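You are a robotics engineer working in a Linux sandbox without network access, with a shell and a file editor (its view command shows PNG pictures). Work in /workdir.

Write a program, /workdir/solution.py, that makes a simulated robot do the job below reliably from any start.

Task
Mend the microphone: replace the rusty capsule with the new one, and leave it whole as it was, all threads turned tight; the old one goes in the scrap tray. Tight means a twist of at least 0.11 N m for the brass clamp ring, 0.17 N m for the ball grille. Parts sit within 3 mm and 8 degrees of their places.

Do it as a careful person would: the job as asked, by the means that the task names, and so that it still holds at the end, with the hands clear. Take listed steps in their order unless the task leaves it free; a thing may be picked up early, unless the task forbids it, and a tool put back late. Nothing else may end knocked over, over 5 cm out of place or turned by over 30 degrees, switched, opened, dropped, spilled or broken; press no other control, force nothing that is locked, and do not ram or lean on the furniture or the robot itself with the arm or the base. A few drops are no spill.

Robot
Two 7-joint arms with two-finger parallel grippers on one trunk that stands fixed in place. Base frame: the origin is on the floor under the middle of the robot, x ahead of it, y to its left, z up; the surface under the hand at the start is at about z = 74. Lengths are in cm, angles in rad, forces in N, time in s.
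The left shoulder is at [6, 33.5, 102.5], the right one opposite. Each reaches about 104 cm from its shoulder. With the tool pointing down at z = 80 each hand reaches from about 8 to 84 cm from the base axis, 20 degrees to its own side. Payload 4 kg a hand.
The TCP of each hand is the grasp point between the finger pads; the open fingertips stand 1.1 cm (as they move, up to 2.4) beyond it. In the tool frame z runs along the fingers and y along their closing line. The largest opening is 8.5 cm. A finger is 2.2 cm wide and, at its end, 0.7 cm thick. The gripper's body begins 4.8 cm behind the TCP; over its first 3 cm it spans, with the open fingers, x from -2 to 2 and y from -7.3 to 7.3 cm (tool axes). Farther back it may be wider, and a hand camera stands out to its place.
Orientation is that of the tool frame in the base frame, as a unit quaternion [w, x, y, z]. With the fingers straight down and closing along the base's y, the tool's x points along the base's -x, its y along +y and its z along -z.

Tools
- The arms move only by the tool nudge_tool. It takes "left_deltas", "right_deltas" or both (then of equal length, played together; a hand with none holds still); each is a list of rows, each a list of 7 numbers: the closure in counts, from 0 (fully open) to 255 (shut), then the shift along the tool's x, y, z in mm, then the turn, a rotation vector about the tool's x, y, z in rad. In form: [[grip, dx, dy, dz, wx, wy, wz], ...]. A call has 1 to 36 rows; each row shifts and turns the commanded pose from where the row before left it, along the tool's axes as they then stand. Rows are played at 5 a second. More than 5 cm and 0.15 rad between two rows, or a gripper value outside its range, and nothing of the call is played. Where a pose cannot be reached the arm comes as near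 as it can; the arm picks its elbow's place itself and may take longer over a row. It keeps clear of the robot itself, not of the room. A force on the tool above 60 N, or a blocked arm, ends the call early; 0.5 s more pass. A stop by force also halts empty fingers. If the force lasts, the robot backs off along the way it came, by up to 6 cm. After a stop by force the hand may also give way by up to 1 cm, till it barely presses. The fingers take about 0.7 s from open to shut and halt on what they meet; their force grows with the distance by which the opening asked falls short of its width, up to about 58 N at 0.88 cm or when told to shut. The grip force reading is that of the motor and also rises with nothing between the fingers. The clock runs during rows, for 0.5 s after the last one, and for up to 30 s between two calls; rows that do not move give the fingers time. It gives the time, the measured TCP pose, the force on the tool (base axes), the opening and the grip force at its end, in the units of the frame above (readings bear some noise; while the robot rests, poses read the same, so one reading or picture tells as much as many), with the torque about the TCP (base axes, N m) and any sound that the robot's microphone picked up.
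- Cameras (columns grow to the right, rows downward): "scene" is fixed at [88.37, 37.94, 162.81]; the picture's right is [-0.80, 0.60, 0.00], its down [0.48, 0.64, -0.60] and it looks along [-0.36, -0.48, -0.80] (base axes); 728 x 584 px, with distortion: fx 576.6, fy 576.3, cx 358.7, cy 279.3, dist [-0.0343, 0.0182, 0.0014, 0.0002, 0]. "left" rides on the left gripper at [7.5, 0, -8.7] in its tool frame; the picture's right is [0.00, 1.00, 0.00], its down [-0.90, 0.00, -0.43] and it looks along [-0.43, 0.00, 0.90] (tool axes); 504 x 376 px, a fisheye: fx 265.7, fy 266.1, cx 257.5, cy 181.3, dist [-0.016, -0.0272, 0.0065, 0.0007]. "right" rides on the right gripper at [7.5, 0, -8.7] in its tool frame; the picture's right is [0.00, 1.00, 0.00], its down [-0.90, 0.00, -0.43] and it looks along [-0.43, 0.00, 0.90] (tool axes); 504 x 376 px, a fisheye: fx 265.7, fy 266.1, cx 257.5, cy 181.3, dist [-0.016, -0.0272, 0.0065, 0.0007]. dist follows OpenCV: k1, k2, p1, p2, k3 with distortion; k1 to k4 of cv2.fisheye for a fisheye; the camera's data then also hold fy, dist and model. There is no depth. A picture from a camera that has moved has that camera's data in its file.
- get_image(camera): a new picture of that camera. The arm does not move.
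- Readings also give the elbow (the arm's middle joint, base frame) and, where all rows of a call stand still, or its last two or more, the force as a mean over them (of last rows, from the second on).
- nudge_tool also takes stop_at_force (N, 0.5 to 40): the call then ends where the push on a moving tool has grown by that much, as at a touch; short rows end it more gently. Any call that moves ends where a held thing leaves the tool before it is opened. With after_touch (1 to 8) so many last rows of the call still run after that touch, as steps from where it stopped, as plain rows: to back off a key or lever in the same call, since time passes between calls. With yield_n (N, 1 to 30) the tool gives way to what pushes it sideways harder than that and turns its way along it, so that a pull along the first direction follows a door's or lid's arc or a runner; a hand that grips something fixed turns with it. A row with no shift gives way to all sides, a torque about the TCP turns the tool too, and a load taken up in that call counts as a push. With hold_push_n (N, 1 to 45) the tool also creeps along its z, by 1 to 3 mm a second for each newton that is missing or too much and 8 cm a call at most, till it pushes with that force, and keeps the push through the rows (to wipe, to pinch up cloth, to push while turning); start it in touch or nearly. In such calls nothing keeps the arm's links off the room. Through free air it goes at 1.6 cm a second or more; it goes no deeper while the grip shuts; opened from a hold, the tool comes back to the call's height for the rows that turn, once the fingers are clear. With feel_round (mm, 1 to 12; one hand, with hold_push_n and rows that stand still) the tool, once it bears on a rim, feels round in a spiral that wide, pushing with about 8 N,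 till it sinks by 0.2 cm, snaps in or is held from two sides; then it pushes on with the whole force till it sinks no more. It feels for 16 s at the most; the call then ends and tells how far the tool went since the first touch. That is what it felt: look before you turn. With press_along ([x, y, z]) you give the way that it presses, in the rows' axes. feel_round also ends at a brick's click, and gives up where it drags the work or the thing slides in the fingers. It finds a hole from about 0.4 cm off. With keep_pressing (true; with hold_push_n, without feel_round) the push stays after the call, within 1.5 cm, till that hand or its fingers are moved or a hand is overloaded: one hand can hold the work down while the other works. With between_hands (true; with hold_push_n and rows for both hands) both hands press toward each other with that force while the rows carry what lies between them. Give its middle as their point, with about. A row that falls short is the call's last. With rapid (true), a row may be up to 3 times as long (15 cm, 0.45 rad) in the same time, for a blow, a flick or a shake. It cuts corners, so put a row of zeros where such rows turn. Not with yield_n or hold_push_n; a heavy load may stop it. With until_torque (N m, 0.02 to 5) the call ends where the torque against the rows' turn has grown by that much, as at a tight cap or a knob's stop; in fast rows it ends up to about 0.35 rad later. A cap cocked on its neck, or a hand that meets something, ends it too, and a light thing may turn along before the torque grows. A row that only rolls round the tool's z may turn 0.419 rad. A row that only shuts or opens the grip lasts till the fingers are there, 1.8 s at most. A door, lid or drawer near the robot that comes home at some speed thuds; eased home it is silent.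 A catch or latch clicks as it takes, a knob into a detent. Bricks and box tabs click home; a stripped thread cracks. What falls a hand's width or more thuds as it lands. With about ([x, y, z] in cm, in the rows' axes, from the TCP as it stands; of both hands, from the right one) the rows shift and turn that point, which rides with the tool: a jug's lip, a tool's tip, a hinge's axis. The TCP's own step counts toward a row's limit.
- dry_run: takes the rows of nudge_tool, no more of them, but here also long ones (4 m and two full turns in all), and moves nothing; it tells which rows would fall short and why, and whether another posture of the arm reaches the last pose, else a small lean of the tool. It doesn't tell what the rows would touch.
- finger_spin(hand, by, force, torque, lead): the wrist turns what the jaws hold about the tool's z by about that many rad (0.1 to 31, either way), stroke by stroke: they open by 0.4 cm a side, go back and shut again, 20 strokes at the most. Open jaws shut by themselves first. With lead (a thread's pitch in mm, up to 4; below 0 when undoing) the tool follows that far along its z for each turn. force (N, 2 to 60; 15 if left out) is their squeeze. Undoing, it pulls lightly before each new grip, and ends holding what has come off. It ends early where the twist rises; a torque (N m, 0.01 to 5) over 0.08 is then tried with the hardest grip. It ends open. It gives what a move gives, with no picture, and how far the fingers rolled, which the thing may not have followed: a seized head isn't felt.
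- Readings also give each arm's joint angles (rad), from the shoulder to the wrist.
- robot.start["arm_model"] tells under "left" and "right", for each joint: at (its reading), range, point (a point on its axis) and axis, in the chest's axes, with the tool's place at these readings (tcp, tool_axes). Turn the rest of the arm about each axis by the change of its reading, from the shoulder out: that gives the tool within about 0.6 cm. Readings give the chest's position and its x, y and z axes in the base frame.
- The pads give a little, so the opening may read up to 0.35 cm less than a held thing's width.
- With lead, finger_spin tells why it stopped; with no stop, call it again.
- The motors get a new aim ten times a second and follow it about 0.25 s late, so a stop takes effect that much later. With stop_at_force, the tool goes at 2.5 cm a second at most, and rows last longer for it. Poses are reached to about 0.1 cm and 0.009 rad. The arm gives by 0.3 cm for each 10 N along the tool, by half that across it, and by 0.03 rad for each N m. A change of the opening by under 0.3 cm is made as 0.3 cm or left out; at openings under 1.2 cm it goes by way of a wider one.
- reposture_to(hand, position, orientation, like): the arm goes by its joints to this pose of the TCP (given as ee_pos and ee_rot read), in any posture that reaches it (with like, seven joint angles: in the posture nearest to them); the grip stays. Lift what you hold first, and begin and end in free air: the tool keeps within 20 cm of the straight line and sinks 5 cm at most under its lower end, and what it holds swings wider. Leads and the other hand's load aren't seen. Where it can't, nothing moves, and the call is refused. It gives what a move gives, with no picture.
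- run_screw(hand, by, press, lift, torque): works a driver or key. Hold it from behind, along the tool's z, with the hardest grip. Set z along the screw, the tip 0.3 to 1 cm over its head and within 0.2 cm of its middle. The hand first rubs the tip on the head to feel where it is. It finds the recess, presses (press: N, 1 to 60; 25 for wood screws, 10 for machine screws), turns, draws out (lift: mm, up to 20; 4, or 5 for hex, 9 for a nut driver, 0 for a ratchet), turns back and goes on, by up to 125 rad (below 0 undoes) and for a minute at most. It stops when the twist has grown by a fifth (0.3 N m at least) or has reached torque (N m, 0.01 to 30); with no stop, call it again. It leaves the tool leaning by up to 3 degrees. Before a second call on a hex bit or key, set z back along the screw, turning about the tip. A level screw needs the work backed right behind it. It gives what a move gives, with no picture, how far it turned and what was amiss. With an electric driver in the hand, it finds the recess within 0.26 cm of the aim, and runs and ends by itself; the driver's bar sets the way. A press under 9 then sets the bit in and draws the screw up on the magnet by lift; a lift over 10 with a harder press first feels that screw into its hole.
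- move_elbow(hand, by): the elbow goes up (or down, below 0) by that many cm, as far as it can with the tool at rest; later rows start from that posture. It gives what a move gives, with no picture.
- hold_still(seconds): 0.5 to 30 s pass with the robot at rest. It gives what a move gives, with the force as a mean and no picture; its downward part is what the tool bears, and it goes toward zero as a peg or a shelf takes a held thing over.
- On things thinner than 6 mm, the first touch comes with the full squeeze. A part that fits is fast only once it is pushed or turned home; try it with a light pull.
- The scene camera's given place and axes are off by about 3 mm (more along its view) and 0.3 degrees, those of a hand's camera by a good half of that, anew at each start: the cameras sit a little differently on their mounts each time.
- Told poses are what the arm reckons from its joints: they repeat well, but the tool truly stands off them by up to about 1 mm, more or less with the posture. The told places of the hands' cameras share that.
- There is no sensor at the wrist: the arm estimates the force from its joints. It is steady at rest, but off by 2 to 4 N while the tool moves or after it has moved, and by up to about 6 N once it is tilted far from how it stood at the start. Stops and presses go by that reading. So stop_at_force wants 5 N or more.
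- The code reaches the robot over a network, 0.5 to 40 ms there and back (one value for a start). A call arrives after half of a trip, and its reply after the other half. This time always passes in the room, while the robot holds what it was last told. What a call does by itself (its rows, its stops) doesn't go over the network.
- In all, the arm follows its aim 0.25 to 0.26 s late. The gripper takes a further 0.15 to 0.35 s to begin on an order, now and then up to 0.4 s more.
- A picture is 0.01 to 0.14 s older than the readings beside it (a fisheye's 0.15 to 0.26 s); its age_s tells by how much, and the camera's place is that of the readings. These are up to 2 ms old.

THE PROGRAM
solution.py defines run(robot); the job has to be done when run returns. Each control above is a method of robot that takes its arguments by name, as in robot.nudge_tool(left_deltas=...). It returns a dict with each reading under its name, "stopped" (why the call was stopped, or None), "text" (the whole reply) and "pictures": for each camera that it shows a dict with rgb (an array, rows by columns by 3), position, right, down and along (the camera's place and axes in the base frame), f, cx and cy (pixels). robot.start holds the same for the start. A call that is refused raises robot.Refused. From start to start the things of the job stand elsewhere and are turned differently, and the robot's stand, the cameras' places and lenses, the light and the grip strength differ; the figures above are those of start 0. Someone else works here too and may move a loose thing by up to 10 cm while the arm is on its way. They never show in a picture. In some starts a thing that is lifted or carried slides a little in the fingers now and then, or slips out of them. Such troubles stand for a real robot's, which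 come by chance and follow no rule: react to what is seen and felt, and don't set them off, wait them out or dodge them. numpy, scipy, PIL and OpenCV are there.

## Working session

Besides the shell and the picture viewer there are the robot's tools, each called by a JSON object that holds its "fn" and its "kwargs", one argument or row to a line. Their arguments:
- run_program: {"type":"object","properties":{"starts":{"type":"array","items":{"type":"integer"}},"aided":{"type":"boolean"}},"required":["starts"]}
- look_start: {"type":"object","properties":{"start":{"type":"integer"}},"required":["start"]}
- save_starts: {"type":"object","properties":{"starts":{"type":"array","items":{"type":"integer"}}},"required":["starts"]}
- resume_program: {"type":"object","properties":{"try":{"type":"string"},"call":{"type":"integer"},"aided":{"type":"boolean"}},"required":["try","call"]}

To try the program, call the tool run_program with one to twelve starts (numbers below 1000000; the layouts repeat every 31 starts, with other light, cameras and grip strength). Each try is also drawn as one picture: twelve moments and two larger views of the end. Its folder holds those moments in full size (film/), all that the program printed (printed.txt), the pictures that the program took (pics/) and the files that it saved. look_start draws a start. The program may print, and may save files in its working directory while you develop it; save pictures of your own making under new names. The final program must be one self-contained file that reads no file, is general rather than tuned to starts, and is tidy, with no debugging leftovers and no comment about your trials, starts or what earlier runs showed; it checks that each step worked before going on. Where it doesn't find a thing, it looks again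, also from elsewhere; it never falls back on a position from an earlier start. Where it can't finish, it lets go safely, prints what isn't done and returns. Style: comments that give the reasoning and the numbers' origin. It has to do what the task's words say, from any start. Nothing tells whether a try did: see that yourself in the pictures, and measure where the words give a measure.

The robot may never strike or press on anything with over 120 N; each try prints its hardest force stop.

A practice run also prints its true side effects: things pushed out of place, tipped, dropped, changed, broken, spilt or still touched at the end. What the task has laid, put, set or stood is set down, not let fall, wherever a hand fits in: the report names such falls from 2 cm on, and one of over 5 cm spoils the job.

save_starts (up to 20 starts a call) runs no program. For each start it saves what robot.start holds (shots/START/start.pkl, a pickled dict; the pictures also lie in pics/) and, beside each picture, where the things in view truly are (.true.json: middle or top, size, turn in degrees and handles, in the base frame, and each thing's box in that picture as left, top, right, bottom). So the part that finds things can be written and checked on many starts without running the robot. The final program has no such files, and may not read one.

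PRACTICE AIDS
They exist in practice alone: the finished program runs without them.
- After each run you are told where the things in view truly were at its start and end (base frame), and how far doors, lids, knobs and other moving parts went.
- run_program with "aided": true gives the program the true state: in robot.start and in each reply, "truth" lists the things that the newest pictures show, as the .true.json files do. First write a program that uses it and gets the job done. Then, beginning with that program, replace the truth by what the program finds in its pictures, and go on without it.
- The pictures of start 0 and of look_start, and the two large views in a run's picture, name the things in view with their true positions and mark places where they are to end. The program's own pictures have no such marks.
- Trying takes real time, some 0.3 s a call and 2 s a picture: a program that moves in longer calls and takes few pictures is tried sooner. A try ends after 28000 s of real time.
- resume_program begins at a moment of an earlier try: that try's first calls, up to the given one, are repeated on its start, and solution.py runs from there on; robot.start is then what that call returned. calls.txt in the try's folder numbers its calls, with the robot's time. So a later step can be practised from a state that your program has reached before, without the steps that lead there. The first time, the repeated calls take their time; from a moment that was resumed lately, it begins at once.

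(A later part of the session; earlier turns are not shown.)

```bash
cd /workdir; cat src/d_job.py
```

```text
# --------------------------------------------------------------------------------------- the job

HOLD_Z = 83.3  # the left hand's grip: clear of the stand below and of the right fingers above
HANDLE_WIDTH = 3.17  # at that height
SIDEWAYS = np.array([-np.pi / 2, 0, 0])  # the lean that points the left fingers toward -y
LEFT_REST = Pose([45, 42, 115], np.pi / 2, np.zeros(3))  # clear of the tray and the leaflet
RIGHT_REST = Pose([43, -20, 116], 0.0, np.zeros(3))
# Postures for these poses with the elbow up and the shoulder's joints in the middle of their ranges.
LEFT_JOINTS = [-0.3, 0.2, -0.1, 1.3, 0.0, 1.65, 1.8]
RIGHT_JOINTS = [0.0, 0.3, -0.6, 1.3, 0.2, 1.65, 2.6]
FRONT = -np.pi  # the yaw that puts the right camera in front, away from the leaflet
OVER_LEAFLET = 110.0  # the leaflet stands between robot and microphone, and is 26.5 cm high
OVER_GRILLE = 95.5  # with the TCP here the fingertips clear the whole microphone
CLEAR = 93.0  # the foot of a carried part is then 1.2 cm over the opened microphone
PITCH = 0.09  # of both threads
THREAD = {RING: 12.0, GRILLE: 15.0}  # their free run: a little under two, and two and a half turns
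TIGHT = {RING: 0.11, GRILLE: 0.17}  # as the task asks
SEEN = 0.2  # the least quality of a fit from close by: a blurred thing gets 0.3, the bare table under 0.1


class Job:
    def __init__(self, robot):
        self.link = Link(robot)
        self.left, self.right = self.link.arms
        self.camera = np.array([7.5, 0.0, -8.7])  # the right camera's place in the tool's axes
        self.places = {}  # where the things on the table were last seen or left
        self.stack = [NECK, OLD, RING, FILTER, GRILLE]  # what is on the microphone
        self.axis = None  # the microphone's axis, as the right arm reckons places
        self.held = None  # the part that the right hand carries
        self.way_in = []  # the poses by which the left hand has come to the handle
        self.hold_z = None  # the left hand's height while it holds the handle
        self.left_offset = np.zeros(2)  # what the left arm reckons differently

    # Looking

    def look(self):
        # The picture's own place is up to 1.5 mm off the TCP's reading, by which the arm is steered.
        picture = self.link.picture("right")
        return View(picture, self.right.place + self.right.axes @ self.camera)

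    def travel(self, xy, z=None, yaw=FRONT, jaws=None):
        """Take the right hand up, across at a height that clears everything in front of the leaflet, and down to z."""
        here = self.right.aim.place
        top = CLEAR + self.held.hold if self.held else OVER_GRILLE
        top = max(top, z or top) if self.axis is not None else OVER_LEAFLET
        rise = [Pose(at(here, top)), Pose()] if here[2] < top - 0.3 else []
        sink = [Pose(at(xy, z))] if z and z < top else []
        self.right.go(*rise, Pose(at(xy, top), yaw, jaws=jaws), *sink)

    def spot(self, view, thing):
        """A thing's fit in a view, or None. From afar, the new capsule is told by its block and its gold top."""
        if thing is NEW and (block := view.find(BLOCK)):
            self.places[BLOCK] = block.place[:2]
            if view.coloured(NEW, at(block.place, IN_BLOCK)) > 0.1:
                return block._replace(place=at(block.place, IN_BLOCK))
        return view.find(thing)

    def lookouts(self, thing):
        """Places from which to look for a thing, the likeliest first; 5 cm short, so the fingers don't hide it."""
        if thing in self.places:
            yield self.places[thing] - (5 * (thing is TRAY), 0), None
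        if fit := self.spot(View(self.link.picture("scene")), thing):
            yield fit.place[:2], None
        middle = np.array([60.0, 0.0]) if self.axis is None else self.axis
        for offset in ((0, -15), (0, 8), (-2, -35), (8, -20)):
            yield middle + offset, 103

    def search(self, thing):
        for xy, z in self.lookouts(thing):
            if self.axis is not None:
                xy = np.array([max(xy[0], self.axis[0] - 16), xy[1]])  # keep off the leaflet
            self.travel(xy, z, jaws=None if self.held else OPEN)
            view = self.look()
            if fit := self.spot(view, thing):
                self.places[thing] = fit.place[:2]
                return fit, view
        raise Trouble(f"the {thing.name} wasn't found")

    def survey(self):
        """Find stand, block and tray roughly, and bring the right hand over the microphone."""
        for camera in ("scene", "left", "right"):  # the last is the most exact
            view = View(self.link.robot.start["pictures"][camera])
            self.places.update({thing: fit.place[:2] for thing in (STAND, BLOCK, TRAY) if (fit := view.find(thing))})
        if BLOCK in self.places:
            self.places[NEW] = self.places[BLOCK]
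        self.left.take_posture(LEFT_REST, LEFT_JOINTS)
        self.right.take_posture(RIGHT_REST, RIGHT_JOINTS)
        if STAND not in self.places:
            self.search(STAND)
        self.travel(self.places[STAND], 100, 0.0)
        self.axis = self.places[STAND]

    def see_stand(self, view, leeway):
        stand = view.find(STAND)
        if stand is None or length(stand.place[:2] - self.axis) > leeway:
            self.axis = self.places[STAND] = (stand or self.search(STAND)[0]).place[:2]
            raise Trouble("the microphone isn't where it was")
        return stand

    def see_head(self, view, xy):
        head = self.stack[-1]
        fit = view.fit(head.shape, at(xy, head.seat), reach=0.7)
        if fit.quality < SEEN:
            raise Trouble(f"the {head.name} wasn't seen on the microphone")
        return fit.place[:2]

    def calibrate(self):
        """Two looks from opposite sides: their mean is the axis, half their difference the camera's error.

        The camera's error in height shows in the size of the stand's foot.
        """
        views, feet = [], []
        for yaw in (0.0, FRONT):
            self.travel(self.axis, 94.5, yaw, jaws=OPEN)
            views.append(self.look())
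            feet.append(views[-1].fit(STAND.shape, self.see_stand(views[-1], 2.0).place, lift=True).place)
            self.axis = np.mean(feet, 0)[:2]
        lower = np.mean(feet, 0)[2] - TABLE
        for view in views:
            view.eye -= lower * UP
        first, second = (self.see_head(view, foot) for view, foot in zip(views, feet))
        self.axis = self.places[STAND] = (first + second) / 2
        self.camera += self.right.axes.T @ at(self.axis - second, -lower)

    # Holding the handle

    def beside(self, gap, z=HOLD_Z, lean=SIDEWAYS):
        return Pose(at(self.axis + self.left_offset + (0, gap), z), np.pi / 2, lean)

    def steady(self):
        """Grip the handle from the left, while the right camera watches that it stays where and as it is."""
        if self.hold_z:
            return
        left = self.left
        self.calibrate()
        # The camera's mount reaches 5.3 cm down, so the hand stays higher till that has passed the tray.
        for leg in ([self.beside(20, 110, SIDEWAYS / 2), self.beside(12, 96)], [self.beside(5, HOLD_Z + 1.5)]):
            self.way_in += leg
            left.go(*leg)
            self.see_stand(self.look(), 1.0)
        left.go(self.beside(0), Pose(jaws=HANDLE_WIDTH + 0.6), step=2)
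        if not left.squeeze(HANDLE_WIDTH, HARD):
            raise Trouble("the left hand missed the handle")
        self.link.strength = float(left.reading("finger_force"))
        upright = self.axis
        self.axis = self.see_head(self.look(), upright)
        for _ in range(2):
            if length(self.axis - upright) > 0.12:
                # The grip has tipped the handle; the head follows the hand about one to one.
                left.play(Pose(left.aim.place + at(upright - self.axis, 0), lean=SIDEWAYS))
                self.axis = self.see_head(self.look(), upright)
        self.left_offset = left.place[:2] - (self.axis + upright) / 2
        self.hold_z = left.place[2]

    def press_handle(self, force):
        """Press the handle into its stand; held sideways, the left hand gives by 0.055 cm a newton."""
        self.left.play(Pose(at(self.left.aim.place, self.hold_z - 0.055 * force), lean=self.left.aim.lean))

    def release(self):
        left = self.left
        if self.hold_z:
            self.press_handle(0)
        self.hold_z = None
        if self.way_in:
            left.go(Pose(jaws=OPEN))
            left.go(*self.way_in[::-1], LEFT_REST)
        self.way_in = []

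    # Parts on the table

    def grip(self, part, force):
        # Foam may halt the fingers at the first touch and then give way; they follow it.
        gives = (0, 0.3, 0.6) if part is FILTER else (0,)
        if not any(self.right.squeeze(part.width - give, force) for give in gives):
            raise Trouble(f"the {part.name} wasn't gripped")

    def check_held(self):
        if not self.right.holds(self.held.width):
            raise Trouble(f"the {self.held.name} has left the fingers")

    def free_spot(self, view):
        """The nearest place to the right of the microphone with room for a part and the open hand."""
        def far(xy):
            return np.linalg.norm(PLAN - xy, axis=2)

        bare = cv2.morphologyEx((view.plan(view.table) > 0.5).astype(np.uint8), cv2.MORPH_CLOSE, np.ones((3, 3), np.uint8))
        room = cv2.distanceTransform(bare, cv2.DIST_L2, 5) * CELL
        # The open hand is 7.3 cm wide to each side, the grille 2.6 cm; the camera stands out by 10 cm.
        crowd = np.maximum(0, 10.5 - np.min([far(xy) for xy in self.places.values()], 0)) + np.maximum(0, 5.5 - room)
        stretch = far(self.right.shoulder[:2])
        cost = far(self.axis) + 8 * crowd + np.maximum(0, stretch - 62)
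        cost[(room < 3.5) | (far(self.axis) < 15) | (stretch > 69) | (PLAN[..., 0] < self.axis[0] - 6)
             | (PLAN[..., 1] > self.axis[1] - 6)] = np.inf
        if not np.isfinite(cost.min()):
            raise Trouble("there is no free place on the table")
        return PLAN[np.unravel_index(cost.argmin(), cost.shape)]

    def set_down(self, place):
        """Lower the carried part till its foot meets something at about that place, and let go."""
        arm, part = self.right, self.held
        lean = arm.lean_for(place + (part.hold + 2) * UP)
        tcp = place + rot(lean) @ (part.hold * UP)
        arm.go(Pose(tcp + 8 * UP, lean=lean), Pose(tcp + 2.8 * UP, lean=lean))
        self.check_held()
        touched = arm.play(arm.raised(-3.8), step=0.35, stop_at_force=5)
        self.check_held()
        if not touched or arm.place[2] > tcp[2] + 1.6:
            raise Trouble(f"the {part.name} found no floor")
        arm.play(Pose(jaws=part.width + 1.6))
        self.held, self.places[part] = None, place[:2]

    def park(self):
        self.travel(self.axis + (-3, -18))
        self.check_held()
        spot = self.free_spot(self.look())
        self.right.go(Pose(at(spot, self.right.aim.place[2])))
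        self.set_down(at(spot, TABLE))

    def clearance(self, part, xy, yaw):
        """The room left by the open hand's links (6 cm to each side) and its camera, over a part at this yaw."""
        out, across = axes_of(Pose(yaw=yaw, lean=np.zeros(3))).T[:2, :2]
        links = xy + np.outer(np.linspace(-6, 6, 13), across)
        rooms = [np.linalg.norm(links - place, axis=1).min() - 1.5 - thing.width / 2
                 for thing, place in self.places.items() if thing not in (part, BLOCK, STAND, TRAY)]
        rooms += [np.linalg.norm(links - self.axis, axis=1).min() - 6, length(xy + 8.5 * out - self.axis) - 6]
        return min(rooms + [links[:, 0].min() - (self.axis[0] - 13.5)])  # the leaflet's face, at the links' height

    def fetch(self, part):
        arm = self.right
        (place, *_), view = self.search(part)
        for other in set(self.places) & {GRILLE, FILTER, RING} - {part}:
            if fit := view.find(other):
                self.places[other] = fit.place[:2]
        rooms = {i: min(1.0, self.clearance(part, place[:2], FRONT + i * np.pi / 6)) for i in (0, 1, -1, 2, -2, 3, -3)}
        first = max(rooms, key=rooms.get)
        self.travel(place, place[2] + part.hold + 4, FRONT + first * np.pi / 6)
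        view = self.look()
        fit = view.fit(part.shape, place)
        if fit.quality < SEEN or view.coloured(part, fit.place) < 0.15:
            raise Trouble(f"the {part.name} isn't where it was")
        tcp = fit.place + part.hold * UP
        if arm.play(Pose(at(tcp, arm.aim.place[2]), jaws=part.width + 2), Pose(tcp), step=0.5, stop_at_force=10):
            raise Trouble(f"the fingers met something at the {part.name}")
        # Two grips at right angles put the part on the tool's axis.
        second = next((i for i in (first + 3, first - 3) if rooms.get(i, 0) > 0.3), None)
        if second is not None:
            arm.squeeze(part.width, LIGHT)
            arm.play(Pose(jaws=part.width + 1.2), Pose(yaw=FRONT + second * np.pi / 6))
        self.grip(part, HARD if part in (OLD, NEW) else LIGHT if part is FILTER else FIRM)
        self.held = part
        del self.places[part]
        arm.go(arm.raised(3), step=1.5)
        self.check_held()

    # Taking apart

    def straddle(self, part, yaw):
        self.travel(self.axis, yaw=yaw, jaws=part.width + 2)
        if self.right.play(Pose(at(self.axis, part.seat + part.hold)), step=0.5, stop_at_force=12):
            raise Trouble(f"the fingers met something at the {part.name}")

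    def unscrew(self, part):
        arm, left = self.right, self.left
        self.press_handle(8)
        self.straddle(part, arm.yaw_at(-ROLL_END + 0.2))
        z = part.seat + part.hold
        for stroke in range(7):
            self.grip(part, FIRM if stroke < 4 else HARD)
            gap, end = arm.place[2] - left.place[2], arm.yaw_at(ROLL_END)
            rise = PITCH * (end - arm.aim.yaw) / (2 * np.pi)
            # At the top of its thread a part blocks unless it is drawn up, so each stroke draws it by 1.5 mm,
            # and the first is preceded by a pull, in case it has dropped back there.
            turn = [Pose(at(self.axis, z + 0.15), arm.aim.yaw + 0.25), Pose(at(self.axis, z + rise + 0.15), end)]
            z += rise
            for poses in [turn] if stroke else [[], turn]:
                arm.play(*poses, Pose(at(self.axis, z + 0.6)))
                if arm.place[2] - left.place[2] - gap > 0.35:  # on its thread, the hands part by 0.2 cm at most
                    return
            arm.go(Pose(at(self.axis, z)), Pose(jaws=part.width + 1.2), Pose(yaw=arm.yaw_at(-ROLL_END)))
        raise Trouble(f"the {part.name} doesn't come off")

    def unplug(self, part):
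        """Pull the hands apart in steps of about 5 N, till the capsule follows freely."""
        arm, left = self.right, self.left
        self.straddle(part, FRONT)
        self.grip(part, HARD)
        z, rest = arm.place[2], arm.force[2]
        self.link.sounds = ""
        for _ in range(10):
            self.link.play({arm: arm.path([arm.raised(0.25)], 0.126), left: left.path([left.raised(-0.25)], 0.126)})
            if "pop" in self.link.sounds or (arm.place[2] - z > 0.6 and rest - arm.force[2] < 5):
                return self.press_handle(0)
        raise Trouble(f"the {part.name} doesn't come out")

    def take_off(self, part):
        arm = self.right
        self.steady()
        if part in TIGHT:
            self.unscrew(part)
        elif part is FILTER:
            self.press_handle(10)
            self.straddle(part, FRONT)
            self.grip(part, LIGHT)
        else:
            self.unplug(part)
        if arm.play(Pose(at(self.axis, CLEAR + part.hold)), step=0.5, stop_at_force=15) and arm.holds(part.width):
            raise Trouble(f"the {part.name} is still fast")
        self.held = self.stack.pop()
        self.check_held()

    def remove(self, part):
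        if part in self.stack:
            self.take_off(part)
            self.park()

    def in_tray(self):
        """Whether something inside the tray's walls isn't red; standing or lying, the capsule fills a disc 2 cm wide."""
        tray, view = self.search(TRAY)
        inside = (np.abs((PLAN - tray.place[:2]) @ tray.turn[:2, :2]) < (5.8, 3.8)).all(2)
        return share(inside & (view.plan(view.colours["red"], TRAY_FLOOR + 1) < 0.5), 1.0).max() > 0.5

    def find_tray(self):
        """Look for the tray, then again from nearer, till two looks agree."""
        for _ in range(3):
            tray, _ = self.search(TRAY)
            self.travel(tray.place[:2] - (3, 0), 88)
            near = self.look().find(TRAY)
            if near and length(near.place - tray.place) < 1.5:
                return near
        raise Trouble("the scrap tray doesn't stay in one place")

    def scrap(self):
        if OLD in self.stack:
            self.take_off(OLD)
        self.release()  # the tray lies under the left arm
        if not self.held:
            if self.in_tray():
                return
            self.fetch(OLD)
        self.set_down(at(self.find_tray().place, TRAY_FLOOR))
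        if not self.in_tray():
            raise Trouble("the rusty capsule isn't in the tray")

    # Putting together

    def feel_round(self, force):
        arm = self.right
        arm.play(Pose(), Pose(), hold_push_n=force, feel_round=4)
        self.check_held()

    def lower_on(self, part, yaw):
        """Lower the carried part along the axis till it bears on its thread or seat, up to 0.3 cm over its place."""
        arm = self.right
        self.travel(self.axis, yaw=yaw)
        self.check_held()
        foot = arm.place + part.hold * arm.axes[:, 2]
        if length(self.look().fit(part.shape, foot, reach=1.0).place - foot) > 0.45:
            raise Trouble(f"the {part.name} has slid in the fingers")
        top = max(under.seat + under.height for under in self.stack)
        arm.go(Pose(at(self.axis, top + part.hold + 0.6)), step=1.5)
        home = part.seat + part.hold
        # The squashed filter springs back as it meets the capsule, and that is felt as a touch.
        for _ in range(1 + (part is FILTER)):
            if arm.place[2] > home + 0.5:
                arm.play(Pose(at(self.axis, (arm.place[2] + home) / 2)), Pose(at(self.axis, home - 0.6)), step=0.3, stop_at_force=6)
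                self.check_held()
        if arm.place[2] > home + 0.5:
            self.feel_round(10)
        if arm.place[2] > home + 0.5:
            raise Trouble(f"the {part.name} doesn't go down")
        self.stack.append(part)
        self.held = None

    def push_home(self):
        """Press in steps of about 5 N till the capsule snaps in; that takes up to 45 N."""
        arm = self.right
        start, rest = arm.aim.place, arm.force[2]
        for _ in range(12):
            if "snap" in self.link.sounds or arm.force[2] - rest > 45:
                break
            arm.play(arm.raised(-0.3), step=0.15)
        arm.play(Pose(start), Pose(jaws=NEW.width + 2))
        return "snap" in self.link.sounds

    def plug_in(self):
        self.link.sounds = ""
        self.lower_on(NEW, self.right.aim.yaw)
        if self.push_home():
            return
        # A weak grip slides down the capsule; the shut fingertips can push on its top instead.
        top = NEW.seat + NEW.height + 2.4
        self.right.go(Pose(at(self.axis, top + 1.5)), Pose(jaws=0))
        self.right.play(Pose(at(self.axis, top - 0.5)), step=0.3, stop_at_force=6)
        if not self.push_home():
            raise Trouble("the new capsule doesn't snap in")

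    def screw_on(self, part):
        arm, left = self.right, self.left
        self.lower_on(part, 0.0)
        z, turned = arm.place[2], 0.0
        arm.play(Pose(jaws=part.width + 1.2))  # so that it settles square, in case it has tipped in the fingers
        while turned < THREAD[part] + 3 * np.pi:
            self.grip(part, LIGHT if part is GRILLE else FIRM)
            # Once the part bears, the twist grows by 1.3 N m a rad, and from 0.45 on the handle may turn
            # in the left hand; so near the thread's end the strokes are short and slow.
            free = THREAD[part] - turned
            start = arm.aim.yaw
            end = max(arm.yaw_at(-ROLL_END), start - max(free, 0.35))
            sink = PITCH * (start - end) / (2 * np.pi)
            # While the arm moves, its torque reading wanders by up to 0.25 N m, so a stop proves nothing;
            # after one the hand also swings back a little, and has to take up the twist again.
            if arm.play(Pose(at(self.axis, z - 0.12)), Pose(at(self.axis, z - 0.12 - sink), end),
                        roll=0.22 if free > 0.35 else 0.09, until_torque=0.45):
                arm.play(Pose(yaw=arm.aim.yaw - 0.12), roll=0.04)
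            turned += start - arm.aim.yaw
            z -= PITCH * (start - arm.aim.yaw) / (2 * np.pi)
            # At rest, the twist is what both arms lose as the jaws open; that is good to 0.05 N m.
            loaded = arm.twist - left.twist
            arm.play(Pose(jaws=part.width + 1.2))
            twist = (loaded - arm.twist + left.twist) / 2
            if twist > TIGHT[part] + 0.1:
                if turned < THREAD[part] - np.pi:
                    raise Trouble(f"the {part.name} has jammed after {turned:.1f} rad")
                return print(f"The {part.name} is tight: {twist:.2f} N m after {turned:.1f} rad.")
            if arm.aim.yaw - arm.yaw_at(-ROLL_END) < 0.45:
                back = min(arm.yaw_at(ROLL_END), arm.aim.yaw + max(0, THREAD[part] - turned) + 2.5)
                arm.go(Pose(at(self.axis, z), back))
        raise Trouble(f"the {part.name} doesn't get tight")

    def mount(self, part):
        self.steady()
        self.remove(part)  # after a failed try it comes off again, for a fresh grip on the table
        self.fetch(part)
        if part in TIGHT:
            self.screw_on(part)
        elif part is FILTER:
            self.lower_on(part, self.right.aim.yaw)
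            self.right.play(Pose(jaws=part.width + 2))
            self.travel(self.axis, yaw=self.right.aim.yaw)
            view = self.look()
            if view.coloured(part, at(self.axis, part.seat)) < 0.7:
                self.held = self.stack.pop()
                raise Trouble(f"the {part.name} hasn't stayed on")
        else:
            self.plug_in()

    def inspect(self):
        """Let go of the handle, and see that the microphone stands by itself."""
        self.travel(self.axis, jaws=OPEN)
        self.release()
        view = self.look()
        self.see_head(view, self.see_stand(view, 1.0).place)

    # The whole

    def recover(self):
        """Get the right hand empty and clear, and find out what has become of the part it carried."""
        arm, part = self.right, self.held
        if not self.hold_z:
            self.release()
        if part and arm.holds(part.width):
            return self.park()
        self.held = None
        arm.play(Pose(jaws=min(OPEN, arm.opening + 2)))
        if self.hold_z:
            self.press_handle(0)  # a pull may have lifted it
        if self.axis is not None:
            self.travel(arm.aim.place, yaw=arm.aim.yaw)
        if part:
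            self.places[part] = arm.aim.place[:2]
            if self.hold_z and length(self.places[part] - self.axis) < 2:
                self.straddle(part, FRONT)
                if arm.squeeze(part.width, FIRM):
                    self.stack.append(part)
                arm.play(Pose(jaws=part.width + 2))

    def attempt(self, step, *arguments):
        for count in range(5):
            try:
                if count:
                    self.recover()
                step(*arguments)
                return True
            except Trouble as trouble:
                print(f"Trouble: {trouble}.")
        return False

    def leave(self):
        self.recover()
        self.release()
        if self.axis is not None:
            self.travel(self.axis + (0, -10), 103, jaws=OPEN)

    def run(self):
        steps = [("finding the microphone", self.survey)]
        steps += [(f"taking off the {part.name}", self.remove, part) for part in (GRILLE, FILTER, RING)]
        steps += [("putting the rusty capsule in the tray", self.scrap)]
        steps += [(f"fitting the {part.name}", self.mount, part) for part in (NEW, RING, FILTER, GRILLE)]
        steps += [("leaving the microphone in its stand", self.inspect)]
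        undone, blocked = [], False
        for name, step, *arguments in steps:
            if blocked or not self.attempt(step, *arguments):
                undone.append(name)
                # Once the rusty capsule is out, the microphone can be put together wherever that has ended.
                blocked = blocked or step != self.scrap or OLD in self.stack
        if not self.attempt(self.leave):
            undone.append("taking the hands clear")
        print(f"Not done: {', '.join(undone)}." if undone else "The microphone is mended.")


def run(robot):
    Job(robot).run()
```

```bash
cd /workdir; cat src/b_view.py; ls; ls dev; cat mk.sh; cat dev/log.py; cat dev/drops.py; cat dev/pulltest.py
```

```text
# ---------------------------------------------------------------------------------------- seeing

CELL = 0.25  # side of a cell in the plans of the table
PLAN = np.stack(np.meshgrid(np.arange(30, 100, CELL), np.arange(-65, 55, CELL), indexing="ij"), -1)

# Where a shape was found, how it is turned, and what share of its lines lie on edges in the picture.
Fit = namedtuple("Fit", "place turn quality")


def disc(radius):
    n = int(radius / CELL)
    return (np.hypot(*np.mgrid[-n:n + 1, -n:n + 1]) <= radius / CELL).astype(np.float32)


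def share(mask, outer, inner=0.0):
    """For each cell of a plan, the share of the disc or annulus round it that the mask covers."""
    whole, hole = disc(outer), disc(inner) * (inner > 0)
    total = [cv2.filter2D(mask.astype(np.float32), -1, k, borderType=cv2.BORDER_CONSTANT)
             for k in (whole, hole)]
    return (total[0] - total[1]) / (whole.sum() - hole.sum())


def sample(image, pixels):
    pixels = pixels.astype(np.float32)
    return cv2.remap(np.asarray(image, np.float32), pixels[..., 0], pixels[..., 1], cv2.INTER_LINEAR)


class View:
    """A picture with its camera. Things are told from the green table top by their colour."""

    def __init__(self, picture, eye=None):
        self.picture = picture
        self.eye = np.array(picture["position"] if eye is None else eye, float)
        self.axes = np.array([picture["right"], picture["down"], picture["along"]], float)
        rgb = cv2.GaussianBlur(picture["rgb"].astype(np.float32), (0, 0), 0.7)
        # After a square root, the grain is about as strong in dark as in light places.
        down, right = np.gradient(np.sqrt(rgb), axis=(0, 1))
        self.slopes = np.dstack([np.sum(a * b, 2) for a, b in ((right, right), (right, down), (down, down))])
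        # Ratios of the channels hold in shadow; the offset keeps the grain of black things small.
        log = np.log(rgb + 12)
        colour = np.dstack([log[..., 0] - log[..., 1], log[..., 1] - log[..., 2], log.mean(2)])
        seen = self.plan(colour)[::4, ::4].reshape(-1, 3)
        green = seen[(seen[:, 0] < -0.12) & (seen[:, 1] > -0.05)]
        # Each picture has its own cast and exposure, so all colours count from the table's.
        table = np.median(green, 0) if len(green) > 50 else np.array([-0.3, 0.15, 4.9])
        redder, yellower, lighter = np.moveaxis(colour - table, 2, 0)
        self.table = (np.abs(redder) < 0.16) & (np.abs(yellower) < 0.14) & (lighter > -0.85)
        self.colours = {name: mask & ~self.table for name, mask in dict(
            black=(lighter < -0.45) & (redder < 0.55) & (yellower < 0.15),
            red=(redder > 0.7) & (yellower < 0.25),
            wood=(redder > 0.15) & (redder < 0.9) & (yellower > -0.03) & (lighter > -0.5),
            brass=yellower > 0.15,
            gold=(yellower > 0.27) & (lighter > -0.25),
            rust=(redder > 0.4) & (yellower > 0.1),
            steel=(redder < 0.55) & (yellower < 0.05) & (lighter > -0.45)).items()}
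        # Bare metal mirrors the table and has dark holes; closing the mask fills those in.
        self.colours["steel"] = cv2.morphologyEx(self.colours["steel"].astype(np.uint8), cv2.MORPH_CLOSE,
                                                 disc(1.25).astype(np.uint8))

    def project(self, points):
        x, y, z = np.moveaxis((points - self.eye) @ self.axes.T, -1, 0)
        k = self.picture["dist"]
        if self.picture["model"] == "fisheye":
            r = np.hypot(x, y) + 1e-9
            t = np.arctan2(r, z)
            s = t * np.polyval([k[3], k[2], k[1], k[0], 1], t * t) / r
            u, v, valid = x * s, y * s, t < 1.05  # beyond this angle the lens shows black
        else:
            valid = z > 1
            x, y = x / np.maximum(z, 1), y / np.maximum(z, 1)
            q = x * x + y * y
            s = np.polyval([k[4], k[1], k[0], 1], q)
            u = x * s + 2 * k[2] * x * y + k[3] * (q + 2 * x * x)
            v = y * s + k[2] * (q + 2 * y * y) + 2 * k[3] * x * y
        pixels = np.stack([self.picture["f"] * u + self.picture["cx"],
                           self.picture["fy"] * v + self.picture["cy"]], -1)
        return np.where(valid[..., None], pixels, -1e4)

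    def plan(self, image, z=TABLE):
        """The image as it would look from straight above, if all it shows lay at height z."""
        return sample(image, self.project(np.dstack([PLAN, np.full(PLAN.shape[:2], z)])))

    def contour(self, points, count):
        """Evenly spaced points on the silhouette of a convex body, with pixels and outward normals."""
        rays = points - self.eye
        along = unit(rays.mean(0))
        across = unit(np.cross(self.axes[1], along))
        flat = np.c_[rays @ across, rays @ np.cross(along, across)] / (rays @ along)[:, None]
        hull = cv2.convexHull((1000 * flat).astype(np.float32), returnPoints=False).ravel()
        hull = np.r_[hull, hull[0]]
        way = np.r_[0, np.cumsum(np.linalg.norm(np.diff(flat[hull], axis=0), axis=1))]
        stops = (np.arange(count) + 0.5) / count * way[-1]
        rim, ahead, behind = (np.stack([np.interp((stops + d * way[-1]) % way[-1], way, c)
                                        for c in points[hull].T], -1) for d in (0, 0.004, -0.004))
        pixels = self.project(rim)
        normals = (self.project(ahead) - self.project(behind))[:, ::-1] * [1, -1]
        normals /= np.linalg.norm(normals, axis=1, keepdims=True) + 1e-9
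        return rim, pixels, normals * np.sign(np.sum(normals * (pixels - pixels.mean(0))))

    def lines(self, shape, place, turn):
        """Points along all lines of a shape, with pixels, normals and whether they are on its silhouette."""
        lines = [self.contour(points @ turn.T + place, 36 if i else 72) for i, points in enumerate(shape)]
        rim, pixels, normals = (np.vstack(values) for values in zip(*lines))
        return rim, pixels, normals, np.arange(len(rim)) < 72

    def edge(self, pixels, normals, outer):
        """How steep the picture is along the normals, and how well (0 to 1) that fits a thing's edge.

        The grain makes slopes of up to 0.2, a clear edge 0.7 or more. A slope across the normal is
        a sign of texture, and a silhouette counts in full only where the table begins.
        """
        xx, xy, yy = np.moveaxis(sample(self.slopes, pixels), -1, 0)
        x, y = normals[:, :1], normals[:, 1:]
        square = np.clip(x * x * xx + 2 * x * y * xy + y * y * yy, 0, xx + yy)
        along, across = np.sqrt(square), np.sqrt(xx + yy - square)
        begins = sample(self.table, pixels + 2.5 * normals[:, None]) - sample(self.table, pixels - 2.5 * normals[:, None])
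        return along, np.clip((along - across - 0.15) / 0.5, 0, 1) * np.where(outer[:, None] & (begins < 0.4), 0.4, 1)

    def fit(self, shape, place, turn=np.eye(3), reach=0.8, spin=False, lift=False):
        """Slide a shape sideways till its lines lie on edges; if asked, also spin it about the vertical or lift it."""
        place = np.array(place, float)
        scale = self.picture["f"] / length(place + turn @ shape[0].mean(0) - self.eye)  # pixels a cm
        rim, pixels, normals, outer = self.lines(shape, place, turn)
        if pixels.min() < -1e3:
            return Fit(place, turn, 0.0)
        # First the best of all shifts within reach, so that a texture or a neighbour can't mislead.
        grid = np.linspace(-reach, reach, 2 * int(np.clip(reach * scale / 1.2, 2, 20)) + 1)
        shifts = np.stack(np.meshgrid(grid, grid), -1).reshape(-1, 2)
        motion = np.stack([self.project(rim + move) - pixels for move in 0.1 * np.eye(3)[:2]], 1) / 0.1
        votes = self.edge(pixels[:, None] + shifts @ motion, normals, outer)[1].sum(0)
        place += at(shifts[votes.argmax()], 0)
        # Then least squares on the edges nearby, with ever less weight for stray ones.
        steps = np.arange(-5, 5.1, 0.5)
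        for width in [4.0, 3.0, 3.0] * (spin or lift) + [2.0, 1.4, 1.0, 1.0]:
            rim, pixels, normals, outer = self.lines(shape, place, turn)
            slope, weights = self.edge(pixels[:, None] + steps[:, None] * normals[:, None], normals, outer)
            before, slope, after = slope[:, :-2], slope[:, 1:-1], slope[:, 2:]
            weights = weights[:, 1:-1] * ((slope > before) & (slope >= after))
            offsets = steps[1:-1] + 0.25 * np.clip((after - before) / (2 * slope - before - after + 1e-9), -1, 1)
            near = weights / (1 + (offsets / width) ** 2) ** 2
            offset, weight = offsets[np.arange(len(rim)), near.argmax(1)], near.max(1)
            moves = [[1, 0, 0], [0, 1, 0], UP * lift, np.cross(UP, rim - place) * spin]
            rates = np.stack([np.sum((self.project(rim + 0.01 * np.array(move)) - pixels) * normals, 1) / 0.01
                              for move in moves], 1)
            normal = rates.T @ (weight[:, None] * rates) + 0.01 * scale ** 2 * np.eye(4)
            step = np.linalg.solve(normal, rates.T @ (weight * offset))
            place, turn = place + step[:3], rot(step[3] * UP) @ turn
        return Fit(place, turn, float((weights * (np.abs(offsets) < 1.3)).max(1).mean()))

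    def covers(self, mask, points, sizes=(0.2, 0.45, 0.6, 0.7, 0.8, 0.9)):
        """The share that the mask covers of copies of a body's silhouette in these relative sizes."""
        _, pixels, _ = self.contour(points, 24)
        return float(sample(mask, pixels.mean(0) + np.multiply.outer(sizes, pixels - pixels.mean(0))).mean())

    def coloured(self, thing, place, turn=np.eye(3)):
        """The share of a thing's silhouette at that place that has its colour."""
        return self.covers(self.colours[thing.colour], thing.shape[0] @ turn.T + place)

    def spots(self, colour, radius, z, count=4):
        """The likeliest middles of patches of that colour and size, with table round them."""
        score = share(self.plan(self.colours[colour], z), radius)
        score *= share(self.plan(self.table, z), 1.5 * radius + 1.7, 1.5 * radius + 0.7)
        found = []
        while len(found) < count and score.max() > 0.12:
            found.append(PLAN[np.unravel_index(score.argmax(), score.shape)])
            score[np.linalg.norm(PLAN - found[-1], axis=2) < 2 * radius + 1] = 0
        return found

    def find_tray(self):
        """The rectangle round a red patch of the tray's size; its walls add up to 2 cm, and the fingers may hide a part."""
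        red = (self.plan(self.colours["red"], TABLE + TRAY.height / 2) > 0.5).astype(np.uint8)
        for patch in cv2.findContours(red.T.copy(), cv2.RETR_EXTERNAL, cv2.CHAIN_APPROX_SIMPLE)[0]:
            middle, sides, degrees = cv2.minAreaRect(patch)
            filled = cv2.contourArea(patch) / max(1, np.prod(sides))
            if np.abs(CELL * np.sort(sides) - (9.7, 13.7)).max() < 1.8 and filled > TRAY.least:
                yaw = np.radians(degrees + 90 * (sides[0] < sides[1]))
                return Fit(at(PLAN[0, 0] + CELL * np.array(middle), TABLE), rot(yaw * UP), filled)
        return None

    def find(self, thing):
        """The best fit of a thing that stands on the table, or None."""
        if thing is TRAY:
            return self.find_tray()
        shape, radius = thing.shape, thing.width / 2
        best, best_score = None, thing.least
        for xy in self.spots(thing.colour, radius, TABLE + thing.height / 2):
            for yaw in np.arange(0, np.pi / 2, np.pi / 12) if thing is BLOCK else [0]:
                fit = self.fit(shape, at(xy, TABLE), rot(yaw * UP), 1 + radius / 4, spin=thing is BLOCK)
                alone = self.covers(self.table, shape[0] @ fit.turn.T + fit.place, (1.2, 1.35))
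                score = fit.quality * min(1, 2 * self.coloured(thing, fit.place, fit.turn)) * min(1, 1.4 * alone)
                if score > best_score:
                    best, best_score = fit._replace(quality=score), score
        return best


__pycache__
dev
keep
mk.sh
pics
runs
shots
solution.py
src
src_v0
src_v1
start0
v
bias.py
cam.py
circ.py
drops.py
e1.py
e2.py
e3.py
e4.py
e5.py
ev.py
fake.py
gaps.py
ins.py
lg.sh
lib.py
log.py
low.py
mont.py
ov.py
pull.py
pulltest.py
r43.py
slides.py
stop.py
t1.py
t2.py
truth.py
turns.py
#!/bin/bash
# mk.sh [extra dev files]: builds solution.py from src/
cat src/[a-z]_*.py "$@" > solution.py; python3 -m py_compile solution.py


# ---- dev logging (not part of the solution)
import time as _time, pickle as _pickle, traceback as _tb, sys as _sys
_LOG = open('log.txt', 'w')
def _w(s): _LOG.write(s + '\n'); _LOG.flush()
def _where():
    f, names = _sys._getframe(2), []
    while f:
        if isinstance(f.f_locals.get('self'), Job) and not f.f_code.co_name.startswith(('<', '_')) and f.f_code.co_name not in ('run', 'attempt', 'look'):
            p = f.f_locals.get('part')
            names.append(f.f_code.co_name + (':' + p.name.split()[-1] if p else ''))
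        f = f.f_back
    return '/'.join(names[::-1])
def _truth(r):
    S = {'ball grille': 'G', 'black pop filter': 'F', 'brass clamp ring': 'R', 'rusty capsule': 'O', 'new capsule': 'N', 'microphone handle': 'H', 'service stand': 'S', 'capsule block': 'B', 'scrap tray': 'T', 'microphone leaflet': 'L'}
    out = []
    for t in r.get('truth', []):
        if 'centre' in t:
            x = f"{S.get(t['name'], t['name'])}{t['centre']}y{t['yaw']:.0f}t{t['tilt']}".replace(' ', '')
            if _SEEN.get(t['name']) != x: out.append(x)
            _SEEN[t['name']] = x
    return ' '.join(out)
_SEEN = {}
_N = [0]; _J = []; _LAST = [[]]
_call, _picture, _fit = Link.call, Link.picture, View.fit
def _logcall(self, control, **a):
    _t = _time.time(); _call(self, control, **a); r = self.now; _N[0] += 1
    s = f"#{_N[0]} t={r['clock']:.1f} ({_time.time()-_t:.0f}) {_where()}"
    for side in ('right', 'left'):
        if side + '_deltas' in a or (side == 'right' and control != 'nudge_tool'):
            s += f" {side[0].upper()} p={r[side+'_ee_pos']} j7={r[side+'_joint angles'][6]:.2f} f={r[side+'_contact_force']} tz={r[side+'_torque'][2]} w={r[side+'_opening']} ff={r[side+'_finger_force']}".replace(', ', ',')
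    if 'left_deltas' not in a: s += f" Lz={r['left_ee_pos'][2]} Lfz={r['left_contact_force'][2]} Ltz={r['left_torque'][2]}"
    if r['stopped']: s += ' STOP ' + r['stopped'][:200]
    for l in r['text'].split('\n'):
        if not l.startswith(('left', 'right', 'chest', 'clock', 'stopped')): s += ' {' + l[:150] + '}'
    t = _truth(r)
    if t: s += ' TRUTH ' + t
    _w(s); _J.append((_N[0], _where(), r['left_joint angles'], r['right_joint angles']))
    return r
def _logpic(self, camera):
    old = self.now['right_ee_pos']; self.now = {k: v for k, v in self.now.items() if k != 'truth'}
    p = _picture(self, camera); r = self.now; _N[0] += 1
    _w(f"#{_N[0]} PIC {camera} {_where()} {_truth(r)}" + (f" tcp={r['right_ee_pos']}" if r['right_ee_pos'] != old else ''))
    _pickle.dump({'pic': p, 'now': {k: v for k, v in self.now.items() if k not in ('pictures', 'arm_model')}, 'truth': r.get('truth'), 'where': _where(), 'camera': _JOB[0].camera.copy()}, open(f'p{_N[0]:03d}.pkl', 'wb'))
    return p
def _logfit(self, solid, xy, *a, **k):
    out = _fit(self, solid, xy, *a, **k)
    if _sys._getframe(1).f_code.co_name != 'find': _w(f"     fit {_sys._getframe(1).f_code.co_name} {np.round(xy,2)} -> {np.round(out[0],2)} q={out[2]:.2f}")
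    return out
_find = View.find
def _logfind(self, thing, *a, **k):
    out = _find(self, thing, *a, **k)
    _w(f"     find {thing.name} " + (f"{np.round(out[0],2)} q={out[2]:.2f}" if out else 'none'))
    return out
View.find = _logfind
Link.call, Link.picture, View.fit = _logcall, _logpic, _logfit
_print = print
def print(*a):
    _print(*a); _w('PRINT ' + ' '.join(map(str, a)))
    if str(a[0]).startswith('Trouble') and _JOB:
        _JOB[0].link.picture('scene'); _JOB[0].link.picture('right'); _JOB[0].link.picture('left')
_JOB = []; _init = Job.__init__
def _jobinit(self, robot): _init(self, robot); _JOB.append(self)
Job.__init__ = _jobinit
_cal = Job.calibrate
def _logcal(self): _cal(self); _w(f'     calibrated axis {self.axis.round(2)} camera {self.camera.round(2)}')
Job.calibrate = _logcal
_THINGS = dict(GRILLE=GRILLE, FILTER=FILTER, RING=RING, OLD=OLD, NEW=NEW, NECK=NECK, STAND=STAND, BLOCK=BLOCK, TRAY=TRAY)
_NAME = {v: k for k, v in _THINGS.items()}
def _lit(v):
    if isinstance(v, Thing): return _NAME[v]
    if isinstance(v, Pose): return 'Pose(' + ','.join(map(_lit, v)) + ')'
    if isinstance(v, np.ndarray): return f'np.array({v.round(5).tolist()})'
    if isinstance(v, dict): return '{' + ','.join(f'{_lit(k)}:{_lit(x)}' for k, x in v.items()) + '}'
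    if isinstance(v, (list, tuple)): return '[' + ','.join(map(_lit, v)) + ']'
    if isinstance(v, (np.floating, float)): return repr(float(v))
    if isinstance(v, np.bool_): return repr(bool(v))
    return repr(v)
_attempt = Job.attempt; _STEP = [0]; _RESUME = {}
def _logattempt(self, step, *a):
    _STEP[0] += 1
    if _RESUME:
        if _STEP[0] < _RESUME['step']: return True
        if _STEP[0] == _RESUME['step']:
            self.__dict__.update(_RESUME['job']); self.link.strength = _RESUME['strength']; _N[0] = _RESUME['call']
            self.left.aim, self.right.aim = _RESUME['aims']
            if _RESUME.get('sync'): self.left.correct(1.0); self.right.correct(1.0)
            if 'experiment' in globals(): experiment(self); raise SystemExit
    job = {k: v for k, v in self.__dict__.items() if k not in ('link', 'left', 'right')}
    with open('states.txt', 'a') as f:
        f.write('_RESUME = ' + _lit(dict(call=_N[0], step=_STEP[0], job=job, strength=self.link.strength, aims=[self.left.aim, self.right.aim])) + '\n')
    return _attempt(self, step, *a)
Job.attempt = _logattempt
_run = run
def run(robot):
    t0, c0 = _time.time(), _time.process_time()
    _w('start ' + _truth(robot.start))
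    try: _run(robot)
    except SystemExit: pass
    except Exception: print(_tb.format_exc()[-900:])
    for c in ('scene', 'right', 'left'):
        r = robot.get_image(camera=c); _w(f'end {c} ' + _truth(r))
        _pickle.dump({'pic': r['pictures'][c], 'truth': r.get('truth')}, open(f'end_{c}.pkl', 'wb'))
    _pickle.dump({'J': _J, 'model': robot.start.get('arm_model')}, open('joints.pk', 'wb'))
    print(f'real {_time.time()-t0:.0f} s, cpu {_time.process_time()-c0:.0f} s')

# ---- dev experiment: let capsules go during their lift, and see where they land
def _where_is(job, name):
    for cam in ('right', 'scene', 'left'):
        job.link.picture(cam)
        for t in job.link.now.get('truth', []):
            if t['name'] == name and 'centre' in t: return np.array(t['centre']), t['tilt']
    return None, None
def _drop(job, part, z0, h):
    arm = job.right; xy = arm.aim.place[:2]
    arm.play(Pose(at(xy, z0 + h - 0.7)), step=0.5)
    arm.play(Pose(at(xy, z0 + h + 2), jaws=part.width + 0.8), step=0.5)
    job.held = None
    job.travel(xy, yaw=arm.aim.yaw, jaws=OPEN)
    c, tilt = _where_is(job, part.name)
    _print(f'{part.name} let go at {h:.1f}: {None if c is None else (c - at(xy, 0)).round(1)} tilt {tilt}')
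    return c, tilt
def _shots(job, c):
    if c is None: return
    for d, z in (((0, 0), 95.5), ((-4, -9), 100), ((0, 0), 82.5)):
        if z < 90 and (length(c[:2] - job.axis) < 12 or c[0] < job.axis[0] - 6): continue
        job.travel(c[:2] + d, z, jaws=OPEN); job.link.picture('right')
def _scrap(job):
    arm = job.right; rng = np.random.default_rng(int(abs(job.link.robot.start['right_ee_pos'][0]) * 100))
    for h in rng.permutation([2, 3.5, 5]):
        job.unplug(OLD)
        c, tilt = _drop(job, OLD, OLD.seat + OLD.hold, h)
        if c is None or c[2] < 88 or tilt > 20: break
    job.release()
    c, tilt = _where_is(job, OLD.name); _print(f'after release {None if c is None else (c - at(job.axis, 0)).round(1)} tilt {tilt}')
    _shots(job, c)
    for h in list(rng.permutation([2, 3.5, 5])) + [0]:
        job.unused = True; job.places[NEW] = job.places[BLOCK]
        job.fetch(NEW); z0 = arm.aim.place[2] - 3
        if not h:
            job.travel(job.axis + (-3, -18)); spot = job.free_spot(job.look()); job.travel(spot, 85)
            a = rng.uniform(0, 6.28); arm.go(Pose(at(spot, 79.5), lean=0.45 * np.array([np.cos(a), np.sin(a), 0]))); arm.play(Pose(jaws=5)); job.held = None
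            job.travel(spot); c, tilt = _where_is(job, NEW.name); _print('toppled', c, tilt); break
        arm.play(Pose(at(arm.aim.place, z0 + 1)))
        c, tilt = _drop(job, NEW, z0, h)
        if c is None or tilt > 20: break
    _shots(job, c)
    raise SystemExit
Job.scrap = _scrap

# ---- dev experiment: how hard can the right arm pull?
def _pull(job, label, force=HARD, steps=(0.25,) * 4 + (0.5,) * 3, z=None):
    arm, left = job.right, job.left
    job.grip(GRILLE, force)
    home, rest, lrest, j0 = arm.aim.place, arm.force, left.force, arm.reading('joint angles')
    out = []
    for s in steps:
        stopped = arm.play(arm.raised(s))
        out.append(f"{arm.force[2] - rest[2]:.0f}({arm.place[2] - home[2]:.2f})" + ('S' if stopped else ''))
    _print(label, f"ff={arm.reading('finger_force'):.0f}", ' '.join(out), 'df', (arm.force - rest).round(0), 'dj', (arm.reading('joint angles') - j0).round(3), 'j', j0.round(2))
    arm.play(Pose(home), Pose(jaws=GRILLE.width + 1.5))
def _unscrew(job, part):
    arm, left = job.right, job.left
    job.straddle(part, FRONT)
    job.press_handle(32)
    _print('axis', job.axis.round(0), 'left', left.force)
    _pull(job, 'hard')
    _pull(job, 'one row', steps=(2.0,))
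    job.grip(GRILLE, HARD); home, rest = arm.aim.place, arm.force
    arm.play(Pose(), Pose(), Pose(), Pose(), Pose(), Pose(), Pose(), Pose(), hold_push_n=28, press_along=[0, 0, -1])
    _print('hold_push', (arm.force - rest).round(0), (arm.place - home).round(2), job.link.now['stopped'], [l for l in job.link.now['text'].split('\n') if not l.startswith(('left', 'right', 'chest', 'clock'))])
    arm.play(Pose(jaws=GRILLE.width + 1.5)); arm.play(Pose(home + (0, 0, 0.01))); arm.correct(1.0); arm.play(Pose(home))
    for by in (-8,):
        job.link.call('move_elbow', hand='right', by=by); _print('elbow', arm.reading('elbow'))
        _pull(job, f'elbow {by}')
    job.press_handle(0)
    raise SystemExit
Job.unscrew = _unscrew
```

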